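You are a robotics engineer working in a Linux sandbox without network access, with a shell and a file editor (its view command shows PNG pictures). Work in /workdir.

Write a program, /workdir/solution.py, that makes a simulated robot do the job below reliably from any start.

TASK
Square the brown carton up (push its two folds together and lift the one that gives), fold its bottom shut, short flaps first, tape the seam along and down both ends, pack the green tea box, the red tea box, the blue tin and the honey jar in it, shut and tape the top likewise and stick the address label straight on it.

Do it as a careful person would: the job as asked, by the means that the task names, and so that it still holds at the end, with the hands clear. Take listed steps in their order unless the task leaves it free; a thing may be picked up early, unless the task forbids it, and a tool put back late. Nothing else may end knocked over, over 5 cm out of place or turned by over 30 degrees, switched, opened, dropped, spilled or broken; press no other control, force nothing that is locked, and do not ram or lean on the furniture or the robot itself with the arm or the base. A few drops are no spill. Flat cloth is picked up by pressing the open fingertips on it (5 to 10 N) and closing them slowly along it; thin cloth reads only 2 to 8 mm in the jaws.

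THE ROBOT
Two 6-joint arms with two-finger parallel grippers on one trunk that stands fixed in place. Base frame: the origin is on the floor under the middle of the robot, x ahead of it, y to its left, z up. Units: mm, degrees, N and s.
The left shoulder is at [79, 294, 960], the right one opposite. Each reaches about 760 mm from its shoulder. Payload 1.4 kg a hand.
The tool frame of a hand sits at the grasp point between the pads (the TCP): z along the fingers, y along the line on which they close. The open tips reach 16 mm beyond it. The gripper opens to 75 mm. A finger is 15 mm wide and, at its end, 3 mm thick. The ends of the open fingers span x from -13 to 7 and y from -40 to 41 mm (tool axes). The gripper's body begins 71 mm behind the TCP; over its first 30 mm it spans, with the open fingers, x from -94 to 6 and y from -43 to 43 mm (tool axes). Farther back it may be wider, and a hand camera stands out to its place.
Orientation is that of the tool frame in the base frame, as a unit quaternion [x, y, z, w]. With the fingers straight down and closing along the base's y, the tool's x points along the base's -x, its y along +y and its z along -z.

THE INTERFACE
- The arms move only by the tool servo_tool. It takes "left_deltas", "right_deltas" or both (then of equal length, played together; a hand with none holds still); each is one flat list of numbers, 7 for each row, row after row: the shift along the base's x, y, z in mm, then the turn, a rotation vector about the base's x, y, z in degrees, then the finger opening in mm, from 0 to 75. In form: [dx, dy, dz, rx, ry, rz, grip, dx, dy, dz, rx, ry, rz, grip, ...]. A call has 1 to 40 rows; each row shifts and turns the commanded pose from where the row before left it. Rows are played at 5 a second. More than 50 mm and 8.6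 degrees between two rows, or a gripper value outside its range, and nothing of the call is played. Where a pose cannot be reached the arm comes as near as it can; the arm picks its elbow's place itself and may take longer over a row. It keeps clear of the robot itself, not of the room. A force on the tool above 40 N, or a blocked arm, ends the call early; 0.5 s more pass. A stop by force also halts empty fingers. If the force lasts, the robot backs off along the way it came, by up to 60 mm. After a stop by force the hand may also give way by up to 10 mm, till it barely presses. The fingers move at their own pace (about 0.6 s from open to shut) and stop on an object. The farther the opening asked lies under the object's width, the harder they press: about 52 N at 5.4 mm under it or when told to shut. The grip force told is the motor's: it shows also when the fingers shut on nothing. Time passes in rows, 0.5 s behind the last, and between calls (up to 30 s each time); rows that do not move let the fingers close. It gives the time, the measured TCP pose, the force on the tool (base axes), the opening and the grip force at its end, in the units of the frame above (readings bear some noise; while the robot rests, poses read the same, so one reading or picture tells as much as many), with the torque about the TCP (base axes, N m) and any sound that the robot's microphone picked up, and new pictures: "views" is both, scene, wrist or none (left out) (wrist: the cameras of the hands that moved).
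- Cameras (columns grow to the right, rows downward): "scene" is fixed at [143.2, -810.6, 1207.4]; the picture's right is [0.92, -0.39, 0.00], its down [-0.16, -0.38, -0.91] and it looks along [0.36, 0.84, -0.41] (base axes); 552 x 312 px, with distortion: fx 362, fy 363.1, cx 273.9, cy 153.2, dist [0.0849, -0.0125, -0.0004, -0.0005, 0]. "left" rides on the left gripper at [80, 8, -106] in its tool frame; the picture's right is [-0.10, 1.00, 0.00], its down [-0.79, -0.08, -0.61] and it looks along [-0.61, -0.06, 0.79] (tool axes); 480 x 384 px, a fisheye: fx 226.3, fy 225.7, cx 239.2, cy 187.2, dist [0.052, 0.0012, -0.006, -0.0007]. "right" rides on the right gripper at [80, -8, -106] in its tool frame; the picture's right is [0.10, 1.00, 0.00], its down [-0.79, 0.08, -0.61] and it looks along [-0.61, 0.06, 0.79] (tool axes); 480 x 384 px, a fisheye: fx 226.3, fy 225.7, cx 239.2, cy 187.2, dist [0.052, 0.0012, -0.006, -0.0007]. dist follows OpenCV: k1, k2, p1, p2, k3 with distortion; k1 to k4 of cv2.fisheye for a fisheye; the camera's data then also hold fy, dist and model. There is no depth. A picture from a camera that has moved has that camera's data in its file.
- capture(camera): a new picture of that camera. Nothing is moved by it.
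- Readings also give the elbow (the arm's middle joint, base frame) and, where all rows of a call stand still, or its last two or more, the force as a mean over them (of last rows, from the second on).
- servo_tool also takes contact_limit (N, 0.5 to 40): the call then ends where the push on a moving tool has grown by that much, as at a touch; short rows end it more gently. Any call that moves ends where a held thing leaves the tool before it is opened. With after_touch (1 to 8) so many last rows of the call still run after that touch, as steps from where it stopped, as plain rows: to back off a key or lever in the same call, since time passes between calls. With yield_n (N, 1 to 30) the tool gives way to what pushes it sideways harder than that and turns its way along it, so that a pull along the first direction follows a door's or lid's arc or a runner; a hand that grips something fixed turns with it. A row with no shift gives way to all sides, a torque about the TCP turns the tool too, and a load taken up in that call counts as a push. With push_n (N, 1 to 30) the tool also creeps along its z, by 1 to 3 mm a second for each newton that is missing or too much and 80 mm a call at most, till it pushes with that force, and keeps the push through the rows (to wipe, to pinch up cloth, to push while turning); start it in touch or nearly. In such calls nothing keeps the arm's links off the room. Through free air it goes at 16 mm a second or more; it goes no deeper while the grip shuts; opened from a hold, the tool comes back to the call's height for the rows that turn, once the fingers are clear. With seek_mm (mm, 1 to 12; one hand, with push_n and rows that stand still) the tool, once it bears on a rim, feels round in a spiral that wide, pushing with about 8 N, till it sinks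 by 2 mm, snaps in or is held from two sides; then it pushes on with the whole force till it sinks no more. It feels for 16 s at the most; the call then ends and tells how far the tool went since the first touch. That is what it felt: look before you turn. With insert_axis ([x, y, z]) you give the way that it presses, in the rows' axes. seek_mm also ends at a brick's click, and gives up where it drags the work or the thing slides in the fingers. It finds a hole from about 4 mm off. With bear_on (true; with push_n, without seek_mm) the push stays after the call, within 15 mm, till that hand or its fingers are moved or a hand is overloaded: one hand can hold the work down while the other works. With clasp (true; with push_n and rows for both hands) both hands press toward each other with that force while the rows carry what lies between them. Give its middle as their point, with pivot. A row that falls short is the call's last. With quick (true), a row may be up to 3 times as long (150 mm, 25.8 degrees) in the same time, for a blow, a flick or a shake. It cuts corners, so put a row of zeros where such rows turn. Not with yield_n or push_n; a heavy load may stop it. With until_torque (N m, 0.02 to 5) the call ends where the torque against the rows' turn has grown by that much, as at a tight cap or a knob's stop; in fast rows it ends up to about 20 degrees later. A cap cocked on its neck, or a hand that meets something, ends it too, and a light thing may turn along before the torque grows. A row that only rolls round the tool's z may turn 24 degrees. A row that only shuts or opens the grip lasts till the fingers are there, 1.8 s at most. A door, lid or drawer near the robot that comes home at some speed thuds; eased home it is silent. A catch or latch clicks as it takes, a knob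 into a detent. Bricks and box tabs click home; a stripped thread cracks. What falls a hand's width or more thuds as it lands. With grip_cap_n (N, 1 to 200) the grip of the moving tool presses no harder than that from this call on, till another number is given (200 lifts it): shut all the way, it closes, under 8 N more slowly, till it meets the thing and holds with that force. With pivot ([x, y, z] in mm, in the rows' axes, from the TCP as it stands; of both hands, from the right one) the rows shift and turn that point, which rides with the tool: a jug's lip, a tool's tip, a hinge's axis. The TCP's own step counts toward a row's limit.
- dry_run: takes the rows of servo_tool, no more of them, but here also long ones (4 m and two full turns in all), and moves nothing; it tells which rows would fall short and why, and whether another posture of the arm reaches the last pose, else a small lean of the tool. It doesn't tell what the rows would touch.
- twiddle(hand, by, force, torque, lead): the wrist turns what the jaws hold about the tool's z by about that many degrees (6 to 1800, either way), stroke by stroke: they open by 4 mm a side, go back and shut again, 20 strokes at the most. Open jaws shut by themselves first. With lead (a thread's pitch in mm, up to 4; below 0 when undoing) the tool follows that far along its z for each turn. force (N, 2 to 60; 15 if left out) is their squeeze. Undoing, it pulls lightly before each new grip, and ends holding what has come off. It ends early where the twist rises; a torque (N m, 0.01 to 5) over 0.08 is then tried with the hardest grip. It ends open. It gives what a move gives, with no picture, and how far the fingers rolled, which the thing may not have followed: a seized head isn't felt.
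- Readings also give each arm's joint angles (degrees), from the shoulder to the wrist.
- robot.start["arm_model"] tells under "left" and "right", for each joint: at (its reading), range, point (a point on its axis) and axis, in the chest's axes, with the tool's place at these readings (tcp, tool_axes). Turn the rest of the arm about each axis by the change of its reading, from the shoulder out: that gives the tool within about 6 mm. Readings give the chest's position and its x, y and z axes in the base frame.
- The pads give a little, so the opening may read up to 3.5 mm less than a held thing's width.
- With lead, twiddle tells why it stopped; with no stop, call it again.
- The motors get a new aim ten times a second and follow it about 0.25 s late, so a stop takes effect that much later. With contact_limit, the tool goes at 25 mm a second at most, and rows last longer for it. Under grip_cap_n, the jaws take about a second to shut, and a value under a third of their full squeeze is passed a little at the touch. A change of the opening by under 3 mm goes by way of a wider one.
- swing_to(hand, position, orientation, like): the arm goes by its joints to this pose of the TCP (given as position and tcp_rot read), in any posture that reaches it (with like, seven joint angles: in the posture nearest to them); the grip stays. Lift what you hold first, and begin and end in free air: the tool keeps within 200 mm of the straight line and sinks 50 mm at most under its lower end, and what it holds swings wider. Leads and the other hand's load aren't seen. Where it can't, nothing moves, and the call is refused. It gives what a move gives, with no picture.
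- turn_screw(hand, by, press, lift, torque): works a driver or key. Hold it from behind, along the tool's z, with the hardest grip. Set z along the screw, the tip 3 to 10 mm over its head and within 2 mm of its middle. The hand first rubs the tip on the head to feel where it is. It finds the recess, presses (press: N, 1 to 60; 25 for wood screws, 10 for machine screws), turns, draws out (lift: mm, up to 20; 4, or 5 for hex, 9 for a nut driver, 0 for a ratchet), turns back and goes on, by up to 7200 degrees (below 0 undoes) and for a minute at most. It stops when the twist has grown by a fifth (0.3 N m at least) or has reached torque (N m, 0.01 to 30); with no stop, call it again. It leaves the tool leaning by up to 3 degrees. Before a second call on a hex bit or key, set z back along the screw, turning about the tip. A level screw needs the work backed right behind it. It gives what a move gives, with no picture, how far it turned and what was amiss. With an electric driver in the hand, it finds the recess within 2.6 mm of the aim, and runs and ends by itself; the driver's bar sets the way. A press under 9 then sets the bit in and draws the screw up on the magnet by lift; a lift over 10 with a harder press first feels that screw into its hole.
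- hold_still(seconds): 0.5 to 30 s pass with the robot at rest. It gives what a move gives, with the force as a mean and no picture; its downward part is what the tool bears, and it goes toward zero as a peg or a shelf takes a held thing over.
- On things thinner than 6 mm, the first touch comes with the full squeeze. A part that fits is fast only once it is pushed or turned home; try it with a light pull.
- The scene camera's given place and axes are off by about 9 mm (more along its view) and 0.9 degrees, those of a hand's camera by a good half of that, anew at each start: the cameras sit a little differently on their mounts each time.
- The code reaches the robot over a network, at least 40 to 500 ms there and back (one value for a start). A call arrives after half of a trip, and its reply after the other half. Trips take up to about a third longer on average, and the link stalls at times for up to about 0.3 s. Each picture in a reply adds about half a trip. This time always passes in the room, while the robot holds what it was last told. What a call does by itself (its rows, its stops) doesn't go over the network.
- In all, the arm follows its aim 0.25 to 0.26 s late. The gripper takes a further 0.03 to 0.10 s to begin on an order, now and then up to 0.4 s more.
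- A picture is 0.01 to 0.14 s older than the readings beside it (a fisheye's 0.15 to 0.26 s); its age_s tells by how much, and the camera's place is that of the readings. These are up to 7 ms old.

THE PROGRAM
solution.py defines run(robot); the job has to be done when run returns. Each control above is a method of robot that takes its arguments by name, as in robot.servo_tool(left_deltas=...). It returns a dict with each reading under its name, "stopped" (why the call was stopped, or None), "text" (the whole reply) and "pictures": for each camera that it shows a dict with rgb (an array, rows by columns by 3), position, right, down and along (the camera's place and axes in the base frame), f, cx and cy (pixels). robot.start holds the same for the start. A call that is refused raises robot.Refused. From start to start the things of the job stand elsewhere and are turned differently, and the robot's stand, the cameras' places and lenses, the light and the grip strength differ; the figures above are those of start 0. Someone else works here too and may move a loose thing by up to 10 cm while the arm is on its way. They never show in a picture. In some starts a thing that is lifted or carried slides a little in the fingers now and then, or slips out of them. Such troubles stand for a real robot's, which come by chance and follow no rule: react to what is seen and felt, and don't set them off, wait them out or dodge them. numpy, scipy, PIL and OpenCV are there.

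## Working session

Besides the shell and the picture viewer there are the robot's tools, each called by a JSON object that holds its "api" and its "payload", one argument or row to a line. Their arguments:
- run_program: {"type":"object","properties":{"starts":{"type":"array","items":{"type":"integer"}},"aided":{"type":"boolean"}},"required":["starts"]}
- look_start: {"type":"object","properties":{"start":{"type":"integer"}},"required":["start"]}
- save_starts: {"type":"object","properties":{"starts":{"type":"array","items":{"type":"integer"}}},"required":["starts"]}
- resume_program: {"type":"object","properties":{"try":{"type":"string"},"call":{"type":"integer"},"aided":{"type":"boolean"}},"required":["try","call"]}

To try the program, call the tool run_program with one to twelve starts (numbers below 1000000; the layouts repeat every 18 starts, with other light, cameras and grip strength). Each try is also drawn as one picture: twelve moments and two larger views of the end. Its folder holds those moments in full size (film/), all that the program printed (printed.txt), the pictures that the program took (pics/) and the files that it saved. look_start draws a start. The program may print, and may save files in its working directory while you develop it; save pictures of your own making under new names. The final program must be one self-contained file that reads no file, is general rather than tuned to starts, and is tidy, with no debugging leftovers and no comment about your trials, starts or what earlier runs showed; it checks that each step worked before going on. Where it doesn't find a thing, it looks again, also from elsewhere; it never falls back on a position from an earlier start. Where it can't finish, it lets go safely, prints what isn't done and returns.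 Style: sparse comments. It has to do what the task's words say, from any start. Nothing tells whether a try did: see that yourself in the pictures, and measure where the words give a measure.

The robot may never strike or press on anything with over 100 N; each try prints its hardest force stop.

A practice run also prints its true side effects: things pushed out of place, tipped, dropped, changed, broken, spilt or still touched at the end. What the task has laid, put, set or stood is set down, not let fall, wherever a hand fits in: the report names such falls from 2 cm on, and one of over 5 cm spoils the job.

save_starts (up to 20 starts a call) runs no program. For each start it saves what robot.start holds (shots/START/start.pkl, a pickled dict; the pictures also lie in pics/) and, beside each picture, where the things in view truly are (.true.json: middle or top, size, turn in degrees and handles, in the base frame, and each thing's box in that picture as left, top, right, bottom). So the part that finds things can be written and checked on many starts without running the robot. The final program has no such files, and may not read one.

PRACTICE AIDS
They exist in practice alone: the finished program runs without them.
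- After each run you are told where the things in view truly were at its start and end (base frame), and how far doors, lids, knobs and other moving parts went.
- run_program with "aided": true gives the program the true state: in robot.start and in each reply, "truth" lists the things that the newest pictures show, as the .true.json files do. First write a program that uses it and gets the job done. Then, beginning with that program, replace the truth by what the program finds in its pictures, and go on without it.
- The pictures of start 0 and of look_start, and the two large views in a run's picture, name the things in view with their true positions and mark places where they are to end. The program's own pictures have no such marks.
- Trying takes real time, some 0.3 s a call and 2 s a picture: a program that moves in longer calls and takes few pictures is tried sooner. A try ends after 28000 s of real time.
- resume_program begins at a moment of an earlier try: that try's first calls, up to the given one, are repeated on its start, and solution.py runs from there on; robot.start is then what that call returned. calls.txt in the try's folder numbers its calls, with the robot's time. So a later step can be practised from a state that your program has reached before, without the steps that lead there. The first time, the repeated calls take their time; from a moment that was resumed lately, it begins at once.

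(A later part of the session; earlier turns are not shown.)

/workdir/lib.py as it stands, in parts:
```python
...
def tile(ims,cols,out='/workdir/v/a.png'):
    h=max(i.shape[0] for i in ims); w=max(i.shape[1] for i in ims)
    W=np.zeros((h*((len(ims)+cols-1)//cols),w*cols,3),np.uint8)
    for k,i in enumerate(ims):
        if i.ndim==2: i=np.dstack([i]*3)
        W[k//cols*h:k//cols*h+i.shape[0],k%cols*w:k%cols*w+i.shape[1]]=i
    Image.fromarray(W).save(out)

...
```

```bash
cd /workdir && cat src/rig.py
```

```text
class Failed(Exception):
    """A step did not work and may be tried again."""


class Unfinished(Exception):
    """A step cannot be made good."""


FRICTION = np.array([0.13, 0.35, 0.25, 0.2, 0.2, 0.25])
ATTITUDES = np.array([turn(Z, az) @ turn(Y, 180.0 - lean) @ turn(Z, roll)
                      for lean in range(0, 91, 10)
                      for az in np.linspace(0, 360, max(1, int(34 * sd(lean))), endpoint=False)
                      for roll in range(0, 360, 20)])
POINTING = pose(R=ATTITUDES) @ pose(-TIP)


def other(hand):
    return HANDS[hand == 'left']


def short(value, wanted):
    return np.maximum(0.0, 1.0 - value / wanted)


def strain(margin):
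    return 3.0 * short(margin, 9.0) ** 2 + 0.2 * short(margin, 30.0) + 3.0 * np.clip(-margin, 0.0, 3.0)


def squeeze(room):
    return 3.0 * short(room, 1.0) ** 2 + 0.2 * short(room, 2.0)


def stride(hand, a, b):
    """The tool's shift and turn between two sets of joint angles."""
    A, B = chain(hand, np.array([a, b]))[0]
    return np.array([B[:3, 3] - A[:3, 3], rotvec(B[:3, :3] @ A[:3, :3].T)])


class Stance:
    """How a hand is held in a work frame. Called, it gives the joint angles that put a force on the frame's origin."""

    def __init__(self, rig, hand, grip, cost, G, spin=np.zeros(3)):
        self.rig, self.hand, self.grip, self.cost, self.G, self.spin = rig, hand, grip, cost, G, spin
        self.arm, self.point = rig.arm[hand], inv(G)[:3, 3]

    def __call__(self, frame, force=(0, 0, 0), share=0.0, back=0.0):
        G = pose(R=from_rotvec((np.clip(share, 0, 1) - 0.5) * self.spin)) @ self.G @ pose(-back * Z)
        return self.rig.reach(self.hand, frame @ G, force, self.point)

    def shapes(self, marks):
        return [(self.arm.balls(self.arm.solve(T @ pose(R=from_rotvec(t * self.spin)) @ self.G)[0], self.grip), self.arm.radii)
                for t, (T, _, _) in zip(np.linspace(-0.5, 0.5, len(marks)), marks)]

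    def lag(self, frame):
        """How far the hand stays behind the frame, with what the gears give unread."""
        q, aim = self.rig.q[self.hand], self.rig.aim[self.hand]
        return frame[:3, 3] - at(self.arm.tool(q + 0.1 * (q - aim)), self.point)

    def lack(self, frame, *ways):
        """The further force each way which would make up for the lag in these ways."""
        give = np.radians(self.arm.give(self.rig.q[self.hand], ways, self.point))
        return np.linalg.solve(1100.0 * give * STIFFNESS @ give.T + np.eye(len(ways)), ways @ self.lag(frame)).squeeze()

    def approach(self, far, near=None):
        self.rig.travel(self.hand, far, self.grip)
        self.rig.settle(**{self.hand: far if near is None else near})


class Rig:
    """Moves both arms along joint paths."""

    def __init__(self, robot):
        self.robot = robot
        self.arm = {h: Arm(h) for h in HANDS}
        self.take(robot.start)
        self.sent = dict(self.q)
        self.aim = dict(self.q)
        self.bias = {h: np.zeros(6) for h in HANDS}
        self.drag = {h: np.zeros(6) for h in HANDS}
        self.grip = {h: 75.0 for h in HANDS}
        self.dice = np.random.default_rng(0)

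    def take(self, reply):
        self.now = reply
        self.q = {h: np.delete(reply[h + '_joint angles'], 2) for h in HANDS}

    def boxes(self, *without):
        return [STAND, MAST, TOP]

    def tool(self, h):
        return self.arm[h].tool(self.q[h])

    def shape(self, h, q=None):
        return self.arm[h].balls(self.q[h] if q is None else q, self.grip[h]), self.arm[h].radii

    def reach(self, h, T, force=(0, 0, 0), point=(0, 0, 0)):
        """The aim that puts the force on the point; a pose a little beyond the arm's length is drawn in."""
        arm = self.arm[h]
        q, margin = arm.solve(T)
        if margin < -1.5:
            P = chain(h, q)[1]
            tried, margins = arm.solve(pose(np.arange(2.0, 21.0)[:, None] * unit(P[1] - P[3])) @ T)
            if margins.max() < 0.0:
                raise Failed(f'the {h} arm cannot reach {T[:3, 3].round()}')
            q = tried[np.argmax(margins >= 0.0)]
        give = arm.give(q, force, point)
        return q + give / max(1.0, arm.stretch(q, give + arm.give(q, arm.weight * Z, arm.centre))) - arm.sag(q)

    def move(self, step=20.0, grip=None, rest=0, **options):
        """Takes each named hand through its joint angles or poses; with both, they pass their points together."""
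        paths = {h: options.pop(h) for h in HANDS if h in options}
        paths = {h: [self.aim[h]] + [p if np.ndim(p) == 1 else self.reach(h, p)
                                     for p in (path if isinstance(path, list) else [path])] for h, path in paths.items()}
        for h in paths:
            self.grip[h] = float(self.grip[h] if grip is None else grip.get(h, self.grip[h]) if isinstance(grip, dict) else grip)
        rows = []
        for k in range(1, max(map(len, paths.values()))):
            legs = {h: (p[min(k - 1, len(p) - 1)], p[min(k, len(p) - 1)]) for h, p in paths.items()}
            count = 1
            for h, (a, b) in legs.items():
                T = chain(h, np.linspace(a, b, 9))[0]
                way = np.linalg.norm(np.diff(T[:, :3, 3], axis=0), axis=1).max() / step
                spin = np.linalg.norm(rotvec(T[1:, :3, :3] @ np.swapaxes(T[:-1, :3, :3], 1, 2)), axis=1).max() / 6.5
                count = max(count, int(np.ceil(8 * max(way, spin))), int(np.ceil(np.abs(b - a).max() / 8)))
            rows += [{h: a + (b - a) * (i + 1) / count for h, (a, b) in legs.items()} for i in range(count)]
        rows += rows[-1:] * rest
        views = options.pop('views', 'none')
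        for k in range(0, len(rows), 40):
            self.play(rows[k:k + 40], dict(options, views=views if k + 40 >= len(rows) else 'none'))

    def play(self, rows, options):
        sent = dict(self.sent)
        for h in rows[0]:
            arm, deltas = self.arm[h], []
            for before, row in zip([self.aim, *rows], rows):
                self.drag[h] = np.clip(self.drag[h] + 3.0 * (row[h] - before[h]), -FRICTION, FRICTION)
                q = np.clip(row[h] + self.bias[h] + self.drag[h] + arm.give(row[h], arm.weight * Z, arm.centre), LOW, HIGH)
                q = sent[h] + (q - sent[h]) / max(1.0, *np.linalg.norm(stride(h, sent[h], q), axis=1) / [48.0, 8.3])
                deltas += [*stride(h, sent[h], q).ravel(), self.grip[h]]
                sent[h] = q
            options[h + '_deltas'] = [float(d) for d in deltas]
        reply = self.robot.servo_tool(**options)
        self.aim, self.sent = {**self.aim, **rows[-1]}, sent
        self.take(reply)
        if self.now['stopped'] or 'out of reach' in self.now['text']:
            for h in HANDS:
                self.relax(h)
            raise Failed('a move was cut short')

    def relax(self, h):
        """Aims the arm at where it is."""
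        self.aim[h] = self.sent[h] = self.q[h]
        T = chain(h, self.q[h])[0]
        with suppress(self.robot.Refused):
            self.take(self.robot.swing_to(hand=h, position=T[:3, 3].tolist(), orientation=Rot.from_matrix(T[:3, :3]).as_quat().tolist()))

    def wait(self, seconds):
        self.take(self.robot.hold_still(seconds=seconds))

    def jaws(self, h, grip, **options):
        self.move(grip=grip, rest=2, **{h: self.aim[h]}, **options)
        return self.now[h + '_opening']

    def pinches(self, h):
        return 1.0 < self.now[h + '_opening'] < 16.0

    def holds(self, h):
        return self.now[h + '_opening'] > 16.0

    def withdraw(self, *hands, back=30.0):
        """Takes the force off the hands and draws them back along their fingers."""
        self.move(12.0, **{h: [self.q[h], self.tool(h) @ pose(-back * Z)] for h in hands})

    def settle(self, rounds=2, **goals):
        """Trims the aim in free air until the hands are where they should be."""
        goals = {h: g if np.ndim(g) == 1 else self.reach(h, g) for h, g in goals.items()}
        if any(np.abs(q - self.aim[h]).max() > 1e-6 for h, q in goals.items()):
            self.move(step=12.0, **goals)
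        for _ in range(rounds):
            off = {h: q for h, q in goals.items()
                   if np.linalg.norm((self.arm[h].tool(q) - self.tool(h))[:3, 3]) > 1.2}
            for h, q in off.items():
                self.bias[h] = np.clip(self.bias[h] + q - self.q[h], -2.5, 2.5)
                self.aim[h] = self.q[h]
            if off:
                self.move(**off)

    def route(self, h, goal, grip):
        arm, start, rest, boxes = self.arm[h], self.aim[h], self.shape(other(h)), self.boxes()
        room = lambda q: np.minimum(arm.clearance(q, grip, boxes, other=rest, wanted=16.0), arm.outreach(q) / 30.0 - 2.0)
        ends = room(np.array([start, goal]))
        weights = np.array([1.0, 1.0, 0.8, 0.5, 0.4, 0.2])

        def fault(nodes, spacing):
            along = np.concatenate([[0], np.cumsum(np.linalg.norm(np.diff(nodes, axis=0) * weights, axis=1) + 1e-6)])
            s = np.linspace(0, along[-1], int(along[-1] / spacing) + 3)
            q = np.column_stack([np.interp(s, along, column) for column in nodes.T])
            wanted = np.minimum(1.5, np.minimum(ends[0] + 0.08 * s, ends[1] + 0.08 * (along[-1] - s)) - 0.15)
            load = arm.weight and arm.stretch(q, arm.give(q, arm.weight * Z, arm.centre)).max()
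            return max(0.0, ((wanted - room(q)) / np.maximum(wanted, 0.5)).max()) + max(0.0, load - 0.46), along[-1]

        best = np.linspace(start, goal, 4)
        bad, length = fault(best, 1.2)
        for k in range(900 * (bad > 0)):
            nodes = best.copy() if k % 4 else np.linspace(start, goal, 4)
            noise = self.dice.normal(size=(2, 6)) * self.dice.integers(0, 2, (2, 1)) + self.dice.normal(size=6) * (k % 3 == 0)
            nodes[1:3] = np.clip(nodes[1:3] + noise * self.dice.choice([2.0, 5.0, 12.0]) / np.sqrt(weights), LOW + 3, HIGH - 3)
            rough = fault(nodes, 8.0)
            if 200 * rough[0] + rough[1] < 200 * bad + length:
                fine = fault(nodes, 1.2)
                if 200 * fine[0] + fine[1] < 200 * bad + length:
                    best, (bad, length) = nodes, fine
            if bad == 0 and k > 60:
                break
        if bad > 0.8:
            raise Failed(f'the {h} arm finds no free way')
        return list(best[1:])

    def travel(self, h, goal, grip=None, **options):
        goal = goal if np.ndim(goal) == 1 else self.reach(h, goal)
        grip = self.grip[h] if grip is None else grip
        if grip < self.grip[h] - 8.0:
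            self.move(grip=grip, **{h: self.aim[h]})
        self.move(**{h: self.route(h, goal, grip)}, **{'step': 32.0, **options}, grip=grip)
        if np.abs(self.q[h] - self.aim[h]).max() > 12.0:
            self.relax(h)
            raise Failed(f'the {h} arm is off its course')

    def stance(self, h, marks, grip, choices=POINTING, liking=lambda R: 0.0, rivals=None, swing=False, without=('carton',)):
        """The best of the choices (tool poses in a work frame) for passing marks of (frame, force, touched boxes).

        With swing, the tool may be turned about the frame's origin, and go on turning on the way.
        """
        arm, boxes = self.arm[h], self.boxes(*without)

        def costs(G, spin, keep):
            cost = liking(G[:, :3, :3]) + (np.linalg.norm(spin, axis=1) / 120.0) ** 2
            solved, margins, point = [], [], inv(G)[:, :3, 3]
            for t, (T, force, _) in zip(np.linspace(-0.5, 0.5, len(marks)), marks):
                q, margin = arm.solve(T @ pose(R=from_rotvec(t * spin)) @ G)
                aimed = q + arm.give(q, force, point) if np.any(force) and len(G) < 1000 else q
                margins.append(np.minimum(margin, np.minimum(aimed - LOW, HIGH - aimed).min(-1) + 2))
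                solved.append((q, aimed))
            cost += strain(np.min(margins, 0)) + 20.0 * np.any(np.abs(np.diff([q for q, _ in solved], axis=0)) > 130, axis=(0, 2))
            cost += 20.0 * np.maximum(0.0, np.max([arm.stretch(q, aimed - q) for q, aimed in solved], 0) - 0.9) ** 2
            order = np.argsort(cost)[:keep]
            room = np.full(len(order), 9.0)
            for k in np.roll(np.arange(len(marks)), 1):
                (q, aimed), rival = solved[k], rivals and rivals[min(k, len(rivals) - 1)]
                room = np.minimum(room, arm.clearance(q[order], grip, boxes, marks[k][2], rival))
                room = np.minimum(room, arm.leeway(aimed[order], grip))
                if aimed is not q and rival:
                    room = np.minimum(room, arm.clearance(aimed[order], grip, [], other=rival) + 1.0)
                total = cost[order] + squeeze(room)
                alive = np.argsort(total)[:max(40, len(order) // 3)]
                order, room, total = order[alive], room[alive], total[alive]
            return total[:8], G[order[:8]], spin[order[:8]]

        cost, G, spin = costs(choices, np.zeros((len(choices), 3)), 1200)
        for spread in (8.0, 6.0, 5.0, 4.0, 2.0) * swing:
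            noise = self.dice.normal(size=(2, 15 * len(G), 3)) * spread
            noise[:, :len(G)] = 0
            cost, G, spin = costs(pose(R=from_rotvec(noise[0])) @ np.tile(G, (15, 1, 1)), np.tile(spin, (15, 1)) + 2 * noise[1], 120)
        return Stance(self, h, grip, cost[0], G[0], spin[0])

    def vantage(self, h, target, distance=280.0, towards=Z):
        """Joint angles from which the hand's camera has the target in the clear part of its picture."""
        arm = self.arm[h]
        sights = pose(target, ATTITUDES[ATTITUDES[:, 2, 2] < -0.4])
        spans = np.array([0.7, 0.85, 1.0, 1.2])
        eyes = np.concatenate([sights @ pose(-distance * span * Z) for span in spans])
        q, margin = arm.solve(eyes @ spun(X, -21.0) @ inv(LENS[h]))
        cost = (4.0 * (1.0 + eyes[:, :3, 2] @ unit(towards)) + np.repeat(np.abs(spans - 1.0), len(sights))
                + 5.0 * short(margin, 6.0) + np.abs(q - self.aim[h]).max(1) / 250.0)
        order = np.argsort(cost)[:1500]
        room = arm.clearance(q[order], self.grip[h], self.boxes(), other=self.shape(other(h)), wanted=18.0)
        return q[order[np.argmin(cost[order] + 12.0 * short(room, 2.0))]]
```

```bash
cd /workdir && sed -n 296,433p runs/079_start225/calls.txt | awk '{printf "%s:%s:%s ", $1,$2,substr($4,1,2)}'; echo; cat exp/r220.py; cat replay.py; ls runs/079_start225 runs/079_start225/film
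```

```text
296:852.7:se 297:853.7:se 298:854.7:se 299:856.5:se 300:860.9:se 301:861.9:se 302:863.0:se 303:864.0:se 304:867.1:se 305:872.2:se 306:875.1:se 307:877.8:se 308:879.6:se 309:887.2:se 310:888.6:se 311:900.9:se 312:902.2:se 313:910.4:se 314:911.4:se 315:913.0:se 316:914.4:sw 317:915.5:se 318:916.8:sw 319:917.8:se 320:919.5:se 321:920.5:se 322:921.8:sw 323:922.9:se 324:924.2:sw 325:928.5:se 326:929.9:se 327:931.2:sw 328:932.2:se 329:933.5:sw 330:934.5:se 331:935.8:sw 332:936.8:se 333:938.4:se 334:939.5:se 335:940.8:sw 336:942.2:se 337:943.6:sw 338:948.7:se 339:950.2:se 340:951.2:sw 341:952.2:sw 342:953.3:se 343:954.6:sw 344:955.6:se 345:957.0:sw 346:958.0:se 347:959.7:se 348:960.7:se 349:962.0:sw 350:970.0:se 351:971.4:se 352:974.1:se 353:975.5:se 354:981.2:se 355:982.8:se 356:994.5:se 357:995.7:se 358:1002.7:se 359:1003.8:sw 360:1004.8:sw 361:1005.8:se 362:1006.8:sw 363:1007.9:sw 364:1008.9:se 365:1009.9:sw 366:1010.9:sw 367:1011.9:se 368:1013.5:se 369:1014.5:se 370:1015.5:sw 371:1016.6:sw 372:1026.1:se 373:1027.3:se 374:1028.8:se 375:1033.0:se 376:1034.4:se 377:1039.3:se 378:1041.1:se 379:1052.5:se 380:1053.7:se 381:1062.0:se 382:1063.2:se 383:1064.2:se 384:1066.0:se 385:1068.4:se 386:1069.6:se 387:1071.2:se 388:1072.2:se 389:1073.8:se 390:1075.5:se 391:1082.8:se 392:1084.2:se 393:1087.7:se 394:1089.1:se 395:1094.0:se 396:1095.8:se 397:1104.5:se 398:1105.7:se 399:1116.0:se 400:1117.0:sw 401:1118.0:sw 402:1119.0:se 403:1120.0:sw 404:1121.1:sw 405:1122.2:se 406:1123.2:sw 407:1124.2:sw 408:1125.2:se 409:1126.9:se 410:1128.0:se 411:1129.0:sw 412:1130.0:sw 413:1139.4:se 414:1140.9:se 415:1143.8:se 416:1145.2:se 417:1149.3:se 418:1150.8:se 419:1155.6:se 


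class G(Dev, Job):
    def trouble(self, e):
        import traceback
        print('#%d TROUBLE %s %s' % (self.n, str(e)[:120], ' '.join('%s:%d' % (t.name, t.lineno) for t in traceback.extract_tb(e.__traceback__)[1:])))

@guarded
def run(robot):
    g = G(robot)
    c, g.edge, th = pickle.load(open('/workdir/data/cal220.pkl', 'rb'))
    for h in HANDS: g.arm[h].state, g.arm[h].gain = c[h]
    g.things = {n: Thing(n, th[n]) for n in ('leaflet', 'label feeder')}
    k = Carton(0, 0, 0); k.roll = 0.0; k.state = np.array([380, -165, TABLE + LID, -57, 90] + [90.0] * 8)
    g.things['carton'] = k
    gun = Gun(*th['tape gun'][[0, 1, 3]]); g.home = gun.place; g.rest = g.on_gun(gun); g.cut = True
    g.grip = {'left': 0.0, 'right': 0.0}; g.wield(HANDLE)
    g.let_go()
    for name, step in g.steps()[11:]:
        g.attempt(step); g.mark('s')
from lib import *
def pics(run,st):
    d=rundir((run,st)); S=start(st); arms={h:Arm(h) for h in HANDS}; out={}
    lens={h:View(S['pictures'][h],arms[h],np.delete(S[h+'_joint angles'],2),np.zeros((1,3)),np.ones(1)).lens for h in HANDS}
    names=sorted([p for p in glob.glob(d+'/pics/*.png') if 'scene' not in p],key=lambda p:int(p.split('/')[-1].split('_')[0]))
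    def get(p):
        if not isinstance(p,str): p=[n for n in names if int(n.split('/')[-1].split('_')[0])==p][0]
        h=p[:-4].split('_')[-1]; c=json.load(open(p[:-3]+'json')); c['rgb']=np.array(Image.open(p).convert('RGB'))
        T=pose(c['position'],Rot.from_matrix(np.column_stack([c['right'],c['down'],c['along']])).as_matrix())@inv(lens[h])
        q=joints(h,T)[0]; return View(c,arms[h],q,arms[h].balls(q,75),RADII)
    class R(Job):
        def view(s,h):
            p=[n for n in s.left if h in n.split('/')[-1]][0]; s.left.remove(p); return get(p)
        def park(s,*a): pass
        def travel(s,*a,**k): pass
        def look(s,h,*a): return s.view(h)
        def show(s,*a,**k): print(a[0])
    g=R(Fake(st)); g.arm=arms; g.left=list(names); f='data/cal%d.pkl'%st
    try:
        c,g.edge,th=pickle.load(open(f,'rb'))
        for h in HANDS: arms[h].state,arms[h].gain=c[h]
        g.things={n:Thing(n,s) for n,s in th.items() if n in('leaflet','label feeder')}
    except FileNotFoundError:
        g.survey(); pickle.dump(({h:(arms[h].state,arms[h].gain) for h in HANDS},g.edge,{n:t.state for n,t in g.things.items()}),open(f,'wb'))
        print({n:t.state[:4].round() for n,t in g.things.items()})
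    return g,get
runs/079_start225:
calls.txt
film
film.png
pics
printed.txt
solution.py

runs/079_start225/film:
00_0s.png
01_40s.png
02_69s.png
03_111s.png
04_196s.png
05_284s.png
06_358s.png
07_507s.png
08_705s.png
09_922s.png
10_1026s.png
11_1156s.png
```

```bash
cd /workdir && cat > t.py <<'E'
from lib import *
d='runs/079_start225/'
ims=[np.array(Image.open(d+p).convert('RGB').resize((640,400))) for p in ('film/09_922s.png','film/10_1026s.png','pics/356_right.png','pics/358_left.png','pics/417_right.png','pics/419_left.png')]
tile(ims,2)
E
python3 t.py; cp v/a.png v/a1.png
cat > t.py <<'E'
from lib import *
d='runs/079_start233/pics/'
ims=[(255*(np.array(Image.open(d+p).convert('RGB').resize((720,576),Image.BICUBIC))/255.)**.6).astype(np.uint8) for p in ('369_right.png','371_right.png','388_right.png','810_right.png')]
tile(ims,2)
E
python3 t.py; cp v/a.png v/a2.png; cat src/body.py; cat mk; cat src/dev.py | sed -n 1,123p
```

```text
TABLE = 740.0
TIP = np.array([-3.0, 0.0, 16.0])
FINGER = np.array([(2, 14.5, 1.6), (-8, 14.5, 1.6), (3, 3, 3), (-19, 3, 3), (1, -11, 4.5), (-15, -11, 4.5),
                   (-31, -11, 4.5), (0, -27, 7), (-22, -27, 7), (-43, -27, 7), (-5, -45, 12), (-32, -45, 12),
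                   (-57, -45, 12), (-5, -61, 12), (-42, -62, 12), (-84, -65, 12)])
PALM = np.array([(x, y, -79, 14) for x in (-8, -44, -80) for y in (-30, 0, 30)]
                + [(-44, 0, -112, 30), (-44, 0, -150, 32), (-44, 0, -188, 34), (-80, 0, -105, 16),
                   (0, 0, -126, 10), (25, 0, -124, 11), (52, 0, -122, 12), (82, 0, -116, 22)], float)
RADII = np.concatenate([FINGER[:, 2], FINGER[:, 2], PALM[:, 3], [42, 44, 36, 36, 40, 45, 55, 45, 45, 45, 48]])
ROOM = np.concatenate([np.tile(np.clip(0.14 * (16 - FINGER[:, 1]), 2, 12), 2), np.full(len(PALM), 14), np.full(11, 20)])
HAND = 2 * len(FINGER) + len(PALM)
UPPER = np.arange(len(RADII) - 4, len(RADII))
LENS = {h: pose([79.4, 7.9 * s, -106.1], axes([-0.61, -0.06 * s, 0.79], [-0.1 * s, 1, 0])) for h, s in SIDE.items()}
TIPS = np.r_[:4, len(FINGER):len(FINGER) + 4]


def box(T, lo, hi):
    lo, hi = np.array(lo, float), np.array(hi, float)
    return inv(T @ pose((lo + hi) / 2)), np.abs(hi - lo) / 2


def gaps(P, boxes):
    """Distance of each point from the nearest box; one with two half sizes is round."""
    flat = P.reshape(-1, 3).T
    best = np.full(flat.shape[1], 1e3)
    for T, half in boxes:
        p = np.abs(T[:3, :3] @ flat + T[:3, 3:])
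        d = (p if len(half) == 3 else np.array([np.hypot(p[0], p[1]), p[2]])) - half[:, None]
        best = np.minimum(best, np.sqrt((np.maximum(d, 0) ** 2).sum(0)) + np.minimum(d.max(0), 0))
    return best.reshape(P.shape[:-1])


def apart(P, Q, radii):
    square = (P * P).sum(-1)[..., None] + (Q * Q).sum(-1)[..., None, :] - 2 * P @ np.swapaxes(Q, -1, -2)
    return (np.sqrt(np.abs(square)) - radii).min(-1)


STAND = box(np.eye(4), [-300, -420, 788], [168, 420, 860])
MAST = box(np.eye(4), [-100, -40, 0], [0, 40, 2000])
TOP = box(np.eye(4), [0, -2000, 0], [2000, 2000, TABLE])
USUAL = np.r_[0, 0.15, np.zeros(12), -1.3, 0, -0.95, 0]
DOUBT = np.r_[0.25, 0.25, 0.3, 2.3, 1.3, 2.1, 4.3, 3.5, 4.6, 0.35, 0.45, 0.3, 10.0, 2.3, 1.5, 0.13, 0.3, 0.2]


class Arm:
    """Geometry of one arm. Joint angles are as read; poses are as they truly are."""

    def __init__(self, hand):
        self.hand = hand
        self.state, self.gain = USUAL, np.array([0.975, 1.0, 1.04], np.float32)
        self.hold()

    @property
    def state(self):
        return self.errors

    @state.setter
    def state(self, errors):
        foot = pose([60.0, 300.0 * SIDE[self.hand], 900.0])
        self.errors, self.offset = errors, errors[:6]
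        self.mount = pose(errors[6:9], from_rotvec(errors[9:12]))
        self.base = foot @ pose(errors[12:15], from_rotvec(errors[15:18])) @ inv(foot)

    def hold(self, balls=np.zeros((0, 4)), weight=0.0, centre=(0, 0, 0)):
        self.held, self.weight, self.centre = np.array(balls, float), weight, centre
        self.radii = np.concatenate([RADII, self.held[:, 3]])
        self.room = np.concatenate([ROOM, np.full(len(balls), 10.0)])

    def sag(self, q):
        """What the gears give, unread, under the hand and its load."""
        return 0.1 * (self.give(q, -11.0 * Z, (-35, 0, -122)) + self.give(q, -self.weight * Z, self.centre))

    def tool(self, q):
        return self.base @ chain(self.hand, q + self.offset + self.sag(q))[0]

    def solve(self, T):
        q, margin = joints(self.hand, inv(self.base) @ T)
        q = q - self.offset
        return q, np.minimum(np.minimum(q - LOW, HIGH - q).min(-1), margin + 5.0)

    def give(self, q, force, point):
        """How far the joints must be aimed past q to put this force on a point of the tool."""
        T, P, A = chain(self.hand, q + self.offset)
        arms = (T[..., :3, :3] @ np.asarray(point, float)[..., None])[..., 0] + T[..., :3, 3]
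        torque = (A * np.cross(arms[..., None, :] - P, np.asarray(force, float)[..., None, :])).sum(-1)
        return np.degrees(torque / 1000.0 / STIFFNESS)

    def stretch(self, q, give):
        """How far the aim lies past the tool, as a share of what the robot allows before it takes the arm for blocked."""
        return np.linalg.norm((chain(self.hand, q + give)[0] - chain(self.hand, q)[0])[..., :3, 3], axis=-1) / 86.0

    def outreach(self, q):
        """How far the wrist is from the shoulder's upright axis, near which the arm loses its way."""
        P = chain(self.hand, q)[1]
        return ((P[..., 4, :] - P[..., 0, :]) * (P[..., 1, :] - P[..., 0, :])).sum(-1) / 20.0

    def balls(self, q, grip):
        T, P, A = chain(self.hand, q + self.offset)
        fingers = [np.column_stack([FINGER[:, 0], s * (grip / 2 + FINGER[:, 2]), FINGER[:, 1]]) for s in (1, -1)]
        place = lambda p: p @ np.swapaxes(T[..., :3, :3], -1, -2) + T[..., None, :3, 3]
        _, p2, p3, p4, p5, _ = np.moveaxis(P, -2, 0)
        links = ([p5 + 65.0 * SIDE[self.hand] * A[..., 4, :]] + [p4 + t * (p3 - p4) for t in np.linspace(0, 1, 6)]
                 + [p3 + t * (p2 - p3) for t in (0.25, 0.5, 0.75, 1.0)])
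        return at(self.base, np.concatenate([place(np.vstack(fingers + [PALM[:, :3]])), np.stack(links, -2),
                                             place(self.held[:, :3])], -2))

    def clearance(self, q, grip, boxes, touched=(), other=None, wanted=None):
        """Least gap round the arm as a share of what is wanted; the fingertips may meet the touched boxes."""
        P = self.balls(q, grip)
        gap = gaps(P, touched)
        gap[..., TIPS] = 1e3
        gap = np.minimum(gap, gaps(P, boxes))
        free = np.r_[:HAND, len(RADII):len(self.radii)]
        gap[..., free] = np.minimum(gap[..., free], apart(P[..., free, :], P[..., UPPER, :], RADII[UPPER] + 6.0))
        if other is not None:
            gap = np.minimum(gap, apart(P, *other) - 10.0)
        return ((gap - self.radii) / (wanted or self.room)).min(-1)

    def leeway(self, q, grip):
        """Like clearance, for the gap that the robot itself reckons it has to its stand."""
        P = at(inv(self.base), self.balls(q - self.offset, grip))[..., :len(RADII), :]
        return (gaps(P, [STAND]) - RADII).min(-1) / 8.0
#!/bin/bash
# mk RES UPTO [file]
cd /workdir; (cat src/{kin,body,shape,cam,rig,find,carton,tape,pack,job,dev}.py; echo "RES, UPTO = $1, $2"; cat ${3:-go.py}) > solution.py; python3 -m py_compile solution.py; date +%T


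import pickle, time, glob, os, sys
np.set_printoptions(precision=1, suppress=True, linewidth=200, legacy='1.25')
_print = print
def print(*a):
    with open('out.txt', 'a') as f: _print(' '.join(' '.join(str(x) for x in a).replace('. ', ' ').replace('.]', ']').split()).replace('[ ', '['), file=f)
def short_name(t): return t['name'].replace('brown carton ', '').replace('red tape', 'tape').replace('carton leaflet', 'leaflet').replace('address ', '')
def true_carton(T):
    """Frame with z toward the bottom flaps, y toward the back wall; skew; flap angles (bottom first)."""
    a = [T[k]['now'] if k != 'back wall' else 180 - T[k]['now'] for k in ('left wall', 'right wall', 'back wall') if k in T]
    a = a[0] if a else 90.0
    e = np.array([cd(a), 0, sd(a)]); n = np.array([sd(a), 0, -cd(a)]); o = -75 * e
    side = {'front': (o, -Z, 50.75), 'back': (o + 150 * e, Z, 50.75), 'left': (-110 * X, -n, 47.25), 'right': (110 * X, n, 47.25)}
    A, B, D, E = [], [], [], []
    for k, (c, out, hv) in side.items():
        name = 'brown carton' if k == 'front' else k + ' wall'
        if name in T: A.append(c + 1.75 * out); B.append(T[name]['centre'])
        if k != 'front' and name in T: D.append(-Y); E.append(T[name]['axis'])
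        for end, s in (('top', 1), ('bottom', -1)):
            t = T.get('%s %s flap' % (k, end))
            if t: A.append(c + s * hv * Y + 1.75 * out); B.append(t['pivot']); D.append(np.cross(s * Y, -out)); E.append(t['axis'])
    if len(A) < 2: return None, a
    A, B = np.array(A), np.array(B, float)
    R = Rot.align_vectors(np.vstack([B - B.mean(0), 60 * np.array(E)]), np.vstack([A - A.mean(0), 60 * np.array(D)]))[0].as_matrix()
    return pose(B.mean(0) - R @ A.mean(0), R @ np.column_stack([X, Z, -Y])), a

class Dev:
    SKIP = ('robot', 'now', 'q', 'live', 'dice', 'load')
    def __init__(self, robot, res=None):
        self.truth, self.n, self.live, self.gauge = {}, 0, False, np.eye(4)
        super().__init__(robot)
        if res:
            for d in glob.glob('/workdir/runs/%03d_start*' % res):
                for p in glob.glob(d + '/state*.pkl'):
                    e = pickle.load(open(p, 'rb'))
                    if all(np.allclose(e['key'][k], robot.start[k], atol=.25) for k in e['key']): break
                else: continue
                break
            else: raise Exception('no state')
            self.restore(e)
        self.live = True
        self.note(self.now)
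    def restore(self, e):
        self.__dict__.update({k: v for k, v in e['self'].items() if k not in ('arm', 'things')})
        for h in HANDS: self.arm[h].__dict__.update(e['self']['arm'][h])
        self.things = {}
        for k, d in e['self']['things'].items():
            self.things[k] = Carton(0, 0, 0) if k == 'carton' else Gun(0, 0, 0) if k == 'tape gun' else Thing(k, []); self.things[k].__dict__.update(d)
    def mark(self, tag):
        d = {k: v for k, v in self.__dict__.items() if k not in self.SKIP}
        d.update(arm={h: self.arm[h].__dict__ for h in HANDS}, things={k: t.__dict__ for k, t in self.things.items()}, tag=tag)
        pickle.dump(dict(self=d, now={k: v for k, v in self.now.items() if k != 'pictures'}, key={k: self.now[k] for k in ('left_joint angles', 'right_joint angles')}), open('state%03d_%s.pkl' % (self.n, tag), 'wb'))
        self.show('== %s %s' % (tag, self.carton.state[4:9].round()), [])
    def take(self, r):
        super().take(r)
        if self.live:
            self.n += 1
            odd = [l[:170] for l in r['text'].split('\n') if l and not l.startswith(('left_', 'right_', 'time_s', 'chest')) and 'joints allow' not in l and 'stops so far' not in l and not l.startswith('heard: rip')]
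            if odd: print('   #%d' % self.n, odd)
            self.note(r)
    def note(self, r):
        for t in r.get('truth', []):
            k = short_name(t); old = self.truth.get(k)
            if k in (*GOODS, 'tape gun', 'label', 'label feeder'):
                h = min(HANDS, key=lambda h: np.linalg.norm(self.tool(h)[:3, 3] - t['centre'])); t = dict(t, inhand=at(inv(self.tool(h)), t['centre']), held=self.arm[h].weight > 0)
                if old and np.linalg.norm(np.subtract(old['centre'], t['centre'])) > 8 and min(np.linalg.norm(x.get('inhand', 0)) for x in (t, old)) > (190 if 'brown' in k else 75): print('   #%d MOVED' % self.n, k, np.subtract(t['centre'], old['centre']).round())
                if old and t['held'] and old.get('held') and np.linalg.norm(old['inhand']) < 70 and k in GOODS and np.linalg.norm(t['inhand'] - old['inhand']) > 4.5: print('   #%d SLID' % self.n, k, old['inhand'].round(), t['inhand'].round())
            self.truth[k] = dict(t, n=self.n)
        e = {k: v for k, v in r.items() if k != 'pictures'}
        with open('log.pkl', 'ab') as f: pickle.dump(dict(e, n=self.n, aim=self.aim, sent=self.sent, tool={h: self.tool(h) for h in HANDS}), f)
    def view(self, h):
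        v = super().view(h)
        pickle.dump(dict(v.__dict__, raw=np.asarray(self.now['pictures'][h]['rgb'], np.uint8), clear=v.clear.astype(np.uint8), arm=v.arm.__dict__, truth=self.truth, gauge=self.gauge, things={k: t.__dict__ for k, t in self.things.items()}), open('view%03d%s.pkl' % (self.n, h[0]), 'wb'))
        return v
    def survey(self):
        super().survey()
        if self.truth: 
            D = self.carton.T @ inv(true_carton(self.truth)[0]); self.gauge = pose([0, 0, 0], turn(Z, heading(D[:3, 0])))
            self.gauge[:2, 3] = (self.carton.state[:3] - at(self.gauge, true_carton(self.truth)[0][:3, 3]))[:2]
            print('edge', self.edge, 'err', *['%.0f' % self.err(k) for k in list(WHERE)[2:]])
    def err(self, k): return np.hypot(*(at(self.gauge, self.truth[k]['centre']) - self.things[k].state[:3])[:2]) if k in self.truth else -1
    def true(self):
        K, a = true_carton({k: t for k, t in self.truth.items() if t.get('n') == self.n})
        if K is not None:
            K = self.gauge @ K
            if K[:3, 2] @ self.carton.T[:3, 2] < -.5: K = K @ spun(X, 180)
        return K
    def stance(self, h, marks, grip, *a, **kw):
        S = super().stance(h, marks, grip, *a, **kw); rivals = kw.get('rivals'); boxes = self.boxes(*kw.get('without', ['carton']))
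        if S.cost > getattr(self, 'why', 1.5):
            arm = self.arm[h]; s = ''
            for k, (t, (T, F, touched)) in enumerate(zip(np.linspace(-.5, .5, len(marks)), marks)):
                q, m = arm.solve(T @ pose(R=from_rotvec(t * S.spin)) @ S.G); a = q + arm.give(q, F, inv(S.G)[:3, 3]); riv = rivals and rivals[min(k, len(rivals) - 1)]
                mm = np.minimum(np.minimum(a - LOW, HIGH - a) + 2, np.minimum(q - LOW, HIGH - q))
                P = arm.balls(q, grip); gt = (gaps(P, touched) - arm.radii) / arm.room; gt[TIPS] = 9; gb = (gaps(P, boxes) - arm.radii) / arm.room
                v = {'J%d' % (mm.argmin() + 1): min(m, mm.min()) / 9, 'carton%d' % gt.argmin(): gt.min(), 'room%d' % gb.argmin(): gb.min(), 'rival': arm.clearance(q, grip, [], other=riv), 'aimed': arm.clearance(a, grip, [], other=riv) + 1, 'lee': arm.leeway(a, grip)}
                s += ''.join(' %d:%s=%.1f' % (k, n, x) for n, x in v.items() if x < .5)
            S.why = " ".join(sorted({w.split(":")[1].split("=")[0][:4]: w for w in sorted(s.split(), key=lambda w: -float(w.split("=")[1]))}.values()))
        return S
    def show(self, tag='', hands=HANDS, tips=None, K=None):
        s = '#%d t%.0f %s' % (self.n, self.now['time_s'], tag); C = self.true()
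        for h in hands:
            s += ' %s%s' % (h[0], at(inv(K if K is not None else C if C is not None else self.carton.T) @ self.tool(h), (tips or {}).get(h, TIP)).round())
        T = {k: t for k, t in self.truth.items() if t.get('n') == self.n}
        if C is not None: D = inv(self.carton.T) @ C; s += ' dC%s%s' % (D[:3, 3].round(), rotvec(D[:3, :3]).round())
        s += ' ' + ' '.join('%s%.0f' % (''.join(w[0] for w in k.split()[:2]), t['now']) for k, t in sorted(T.items()) if 'now' in t and abs(t['now']) > 1.5 and k not in ('back wall', 'right wall' if 'left wall' in T else '') and not ('bottom' in k and self.carton.state[9] > 45))
        a, _, b = s.partition(' dC'); b = b.replace('-0 ', '0 ').replace('-0]', '0]'); print(a + (' dC' + b) * (b != getattr(self, 'said', 0))); self.said = b

def guarded(f):
    def run(robot):
        try: f(robot)
        except Exception as e:
            import traceback
            print('EXC', repr(e)[:200], *['%s:%d' % (t.name, t.lineno) for t in traceback.extract_tb(e.__traceback__)][1:])
    return run

import inspect
_approach = Stance.approach
def approach(S, *a):
    if hasattr(S, 'why'): print('why', inspect.stack()[1].function, S.hand[0], '%.1f' % S.cost, S.why)
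    _approach(S, *a)
Stance.approach = approach
```

View /workdir/v/a1.png

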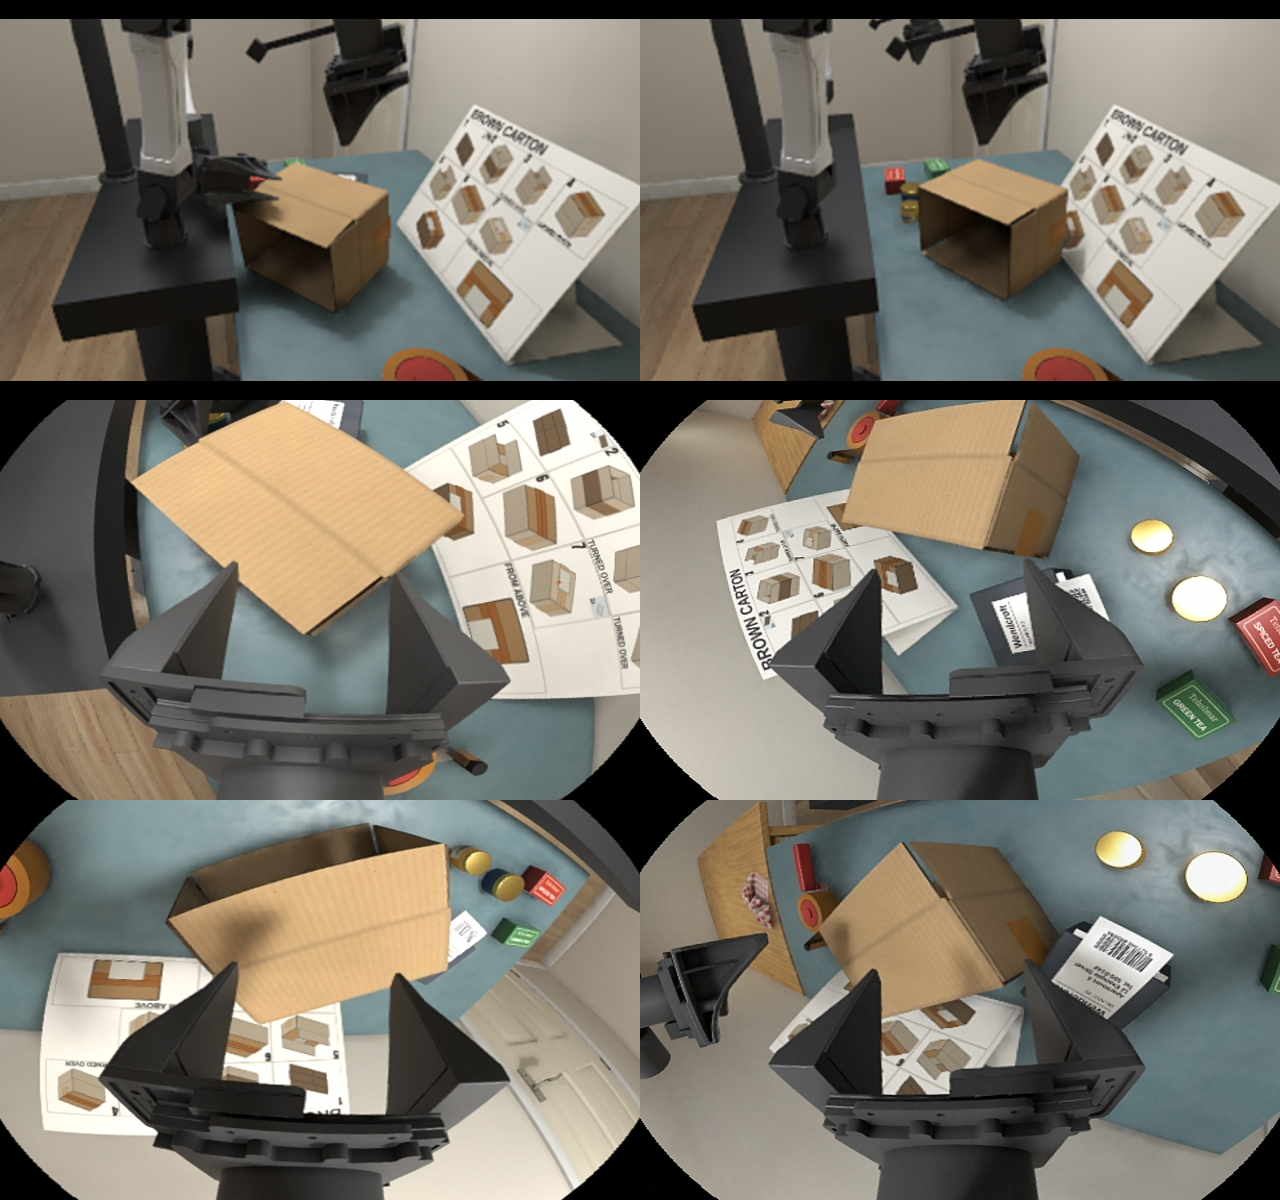

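View /workdir/v/a2.png

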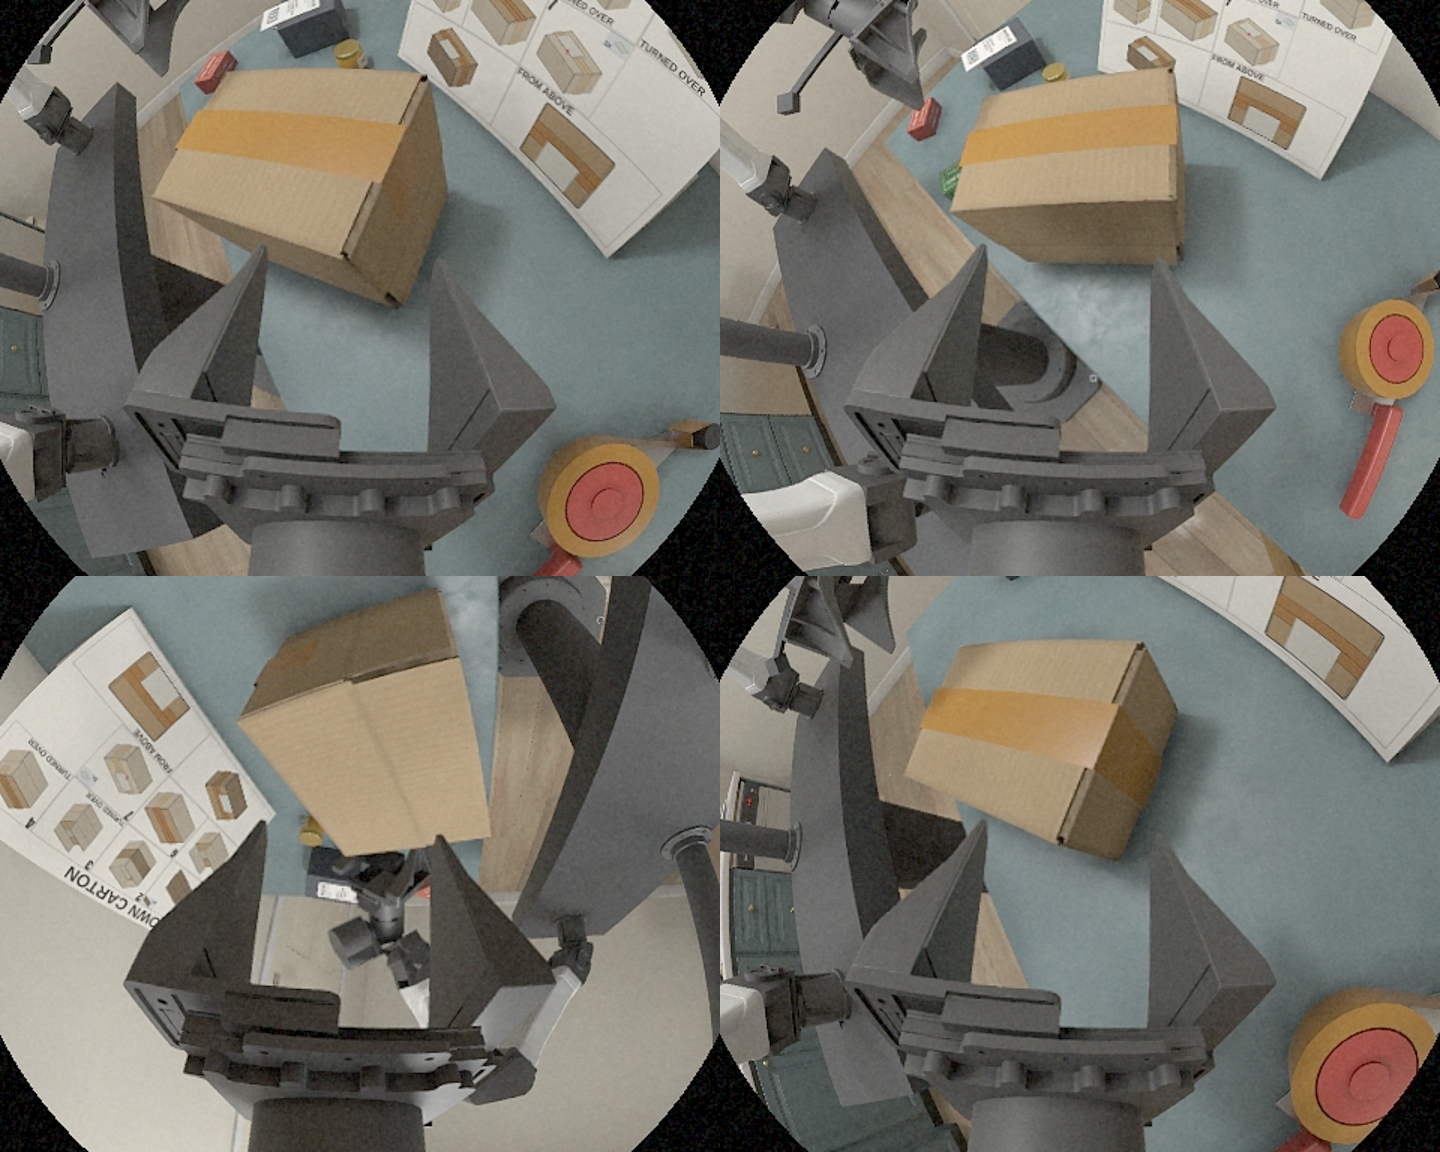

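```bash
cd /workdir && cat go.py; ./mk 0 6; cat fake.py | head -70
```

```text
class G(Dev, Job):
    def trouble(self, e):
        import traceback
        print('#%d TROUBLE %s %s' % (self.n, str(e)[:120], ' '.join('%s:%d' % (t.name, t.lineno) for t in traceback.extract_tb(e.__traceback__)[1:])))

@guarded
def run(robot):
    g = G(robot, RES)
    for k, (name, step) in enumerate(g.steps()):
        if k < getattr(g, 'done', 0): continue
        g.attempt(step); g.done = k + 1; g.mark('s%d' % (k + 1))
        if g.done == UPTO: break
22:20:10
import sys,os,io
from lib import *
import lib
class Dry(Dev,[c for n,c in lib.__dict__.items() if n in('Folder','Taper','Packer','Job')][-1]):
    def view(s,h): pass
    def match(s,v,g,*a): return g[0]
    def pick(s,S,name):
        s.width=s.things[name].breadth; r=super().pick(S,name); s.width=22; return r
    def show(s,*a,**k): pass
    def note(s,r): pass
    def pinches(s,h): return True
    def holds(s,h): return True
    def see_gun(s): return s.things['tape gun']
    def taped(s,x): return True
    def gauge_gun(s): return s.wield(HANDLE@spun(Y,7))
    def nipped(s,x): return True
    def heard(s,x): return True
    def jaws(s,h,grip,**k):
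        super().jaws(h,grip,**k); return s.width if hasattr(s,'width') else 22
    def reach(s,h,T,force=(0,0,0),point=(0,0,0)):
        q=super().reach(h,T,force,point); s.real[tuple(q.round(4))]=super().reach(h,T); return q
    def take(s,r):
        super().take(r)
        if s.live: s.q={h:s.real.get(tuple(s.aim[h].round(4)),s.aim[h]) for h in HANDS}
    real={}
    def route(s,h,goal,grip):
        c=s.arm[h].clearance(goal,grip,[],other=s.shape(other(h)))
        if c<.3: lib.print('clash',*[f.function for f in inspect.stack()[3:7] if f.function!='approach'],h[0],'%.1f'%c)
        return super().route(h,goal,grip)
Stance.lag=lambda s,f:np.zeros(3)
def dry(st,f):
    out=[]; lib.print=lambda *a:out.append(' '.join(' '.join(map(str,a)).split()))
    g=world(st,Dry); g.st=st; t0=time.time()
    try: g.park(*HANDS); f(g)
    except Failed as e:
        import traceback; lib.print('FAIL',e,*['%s:%d'%(t.name,t.lineno) for t in traceback.extract_tb(e.__traceback__) if 'src' in t.filename and 'rig' not in t.filename])
    return '%d cpu%.0f t%.0f '%(st,time.time()-t0,g.now['time_s'])+'; '.join(out).replace('why ','')
def one(f,st,a): return str(a)+dry(st,lambda g:f(g,*a))[1:]
def scan(f,st,args,n=300):
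    import multiprocessing as mp
    with mp.Pool(2) as p:
        for l in p.starmap(one,[(f,st,a) for a in args],1): print(l[:n])
def each(f,starts=None):
    import multiprocessing as mp
    with mp.Pool(2) as p:
        for l in p.starmap(dry,[(s,f) for s in starts or [int(a) for a in sys.argv[1:]] or range(18)],1): print(l[:700])
def load(g,tag):
    for k,d in pickle.load(open('data/%s%d.pkl'%(tag,g.st),'rb')).items(): g.things[k].__dict__.update(d)
```

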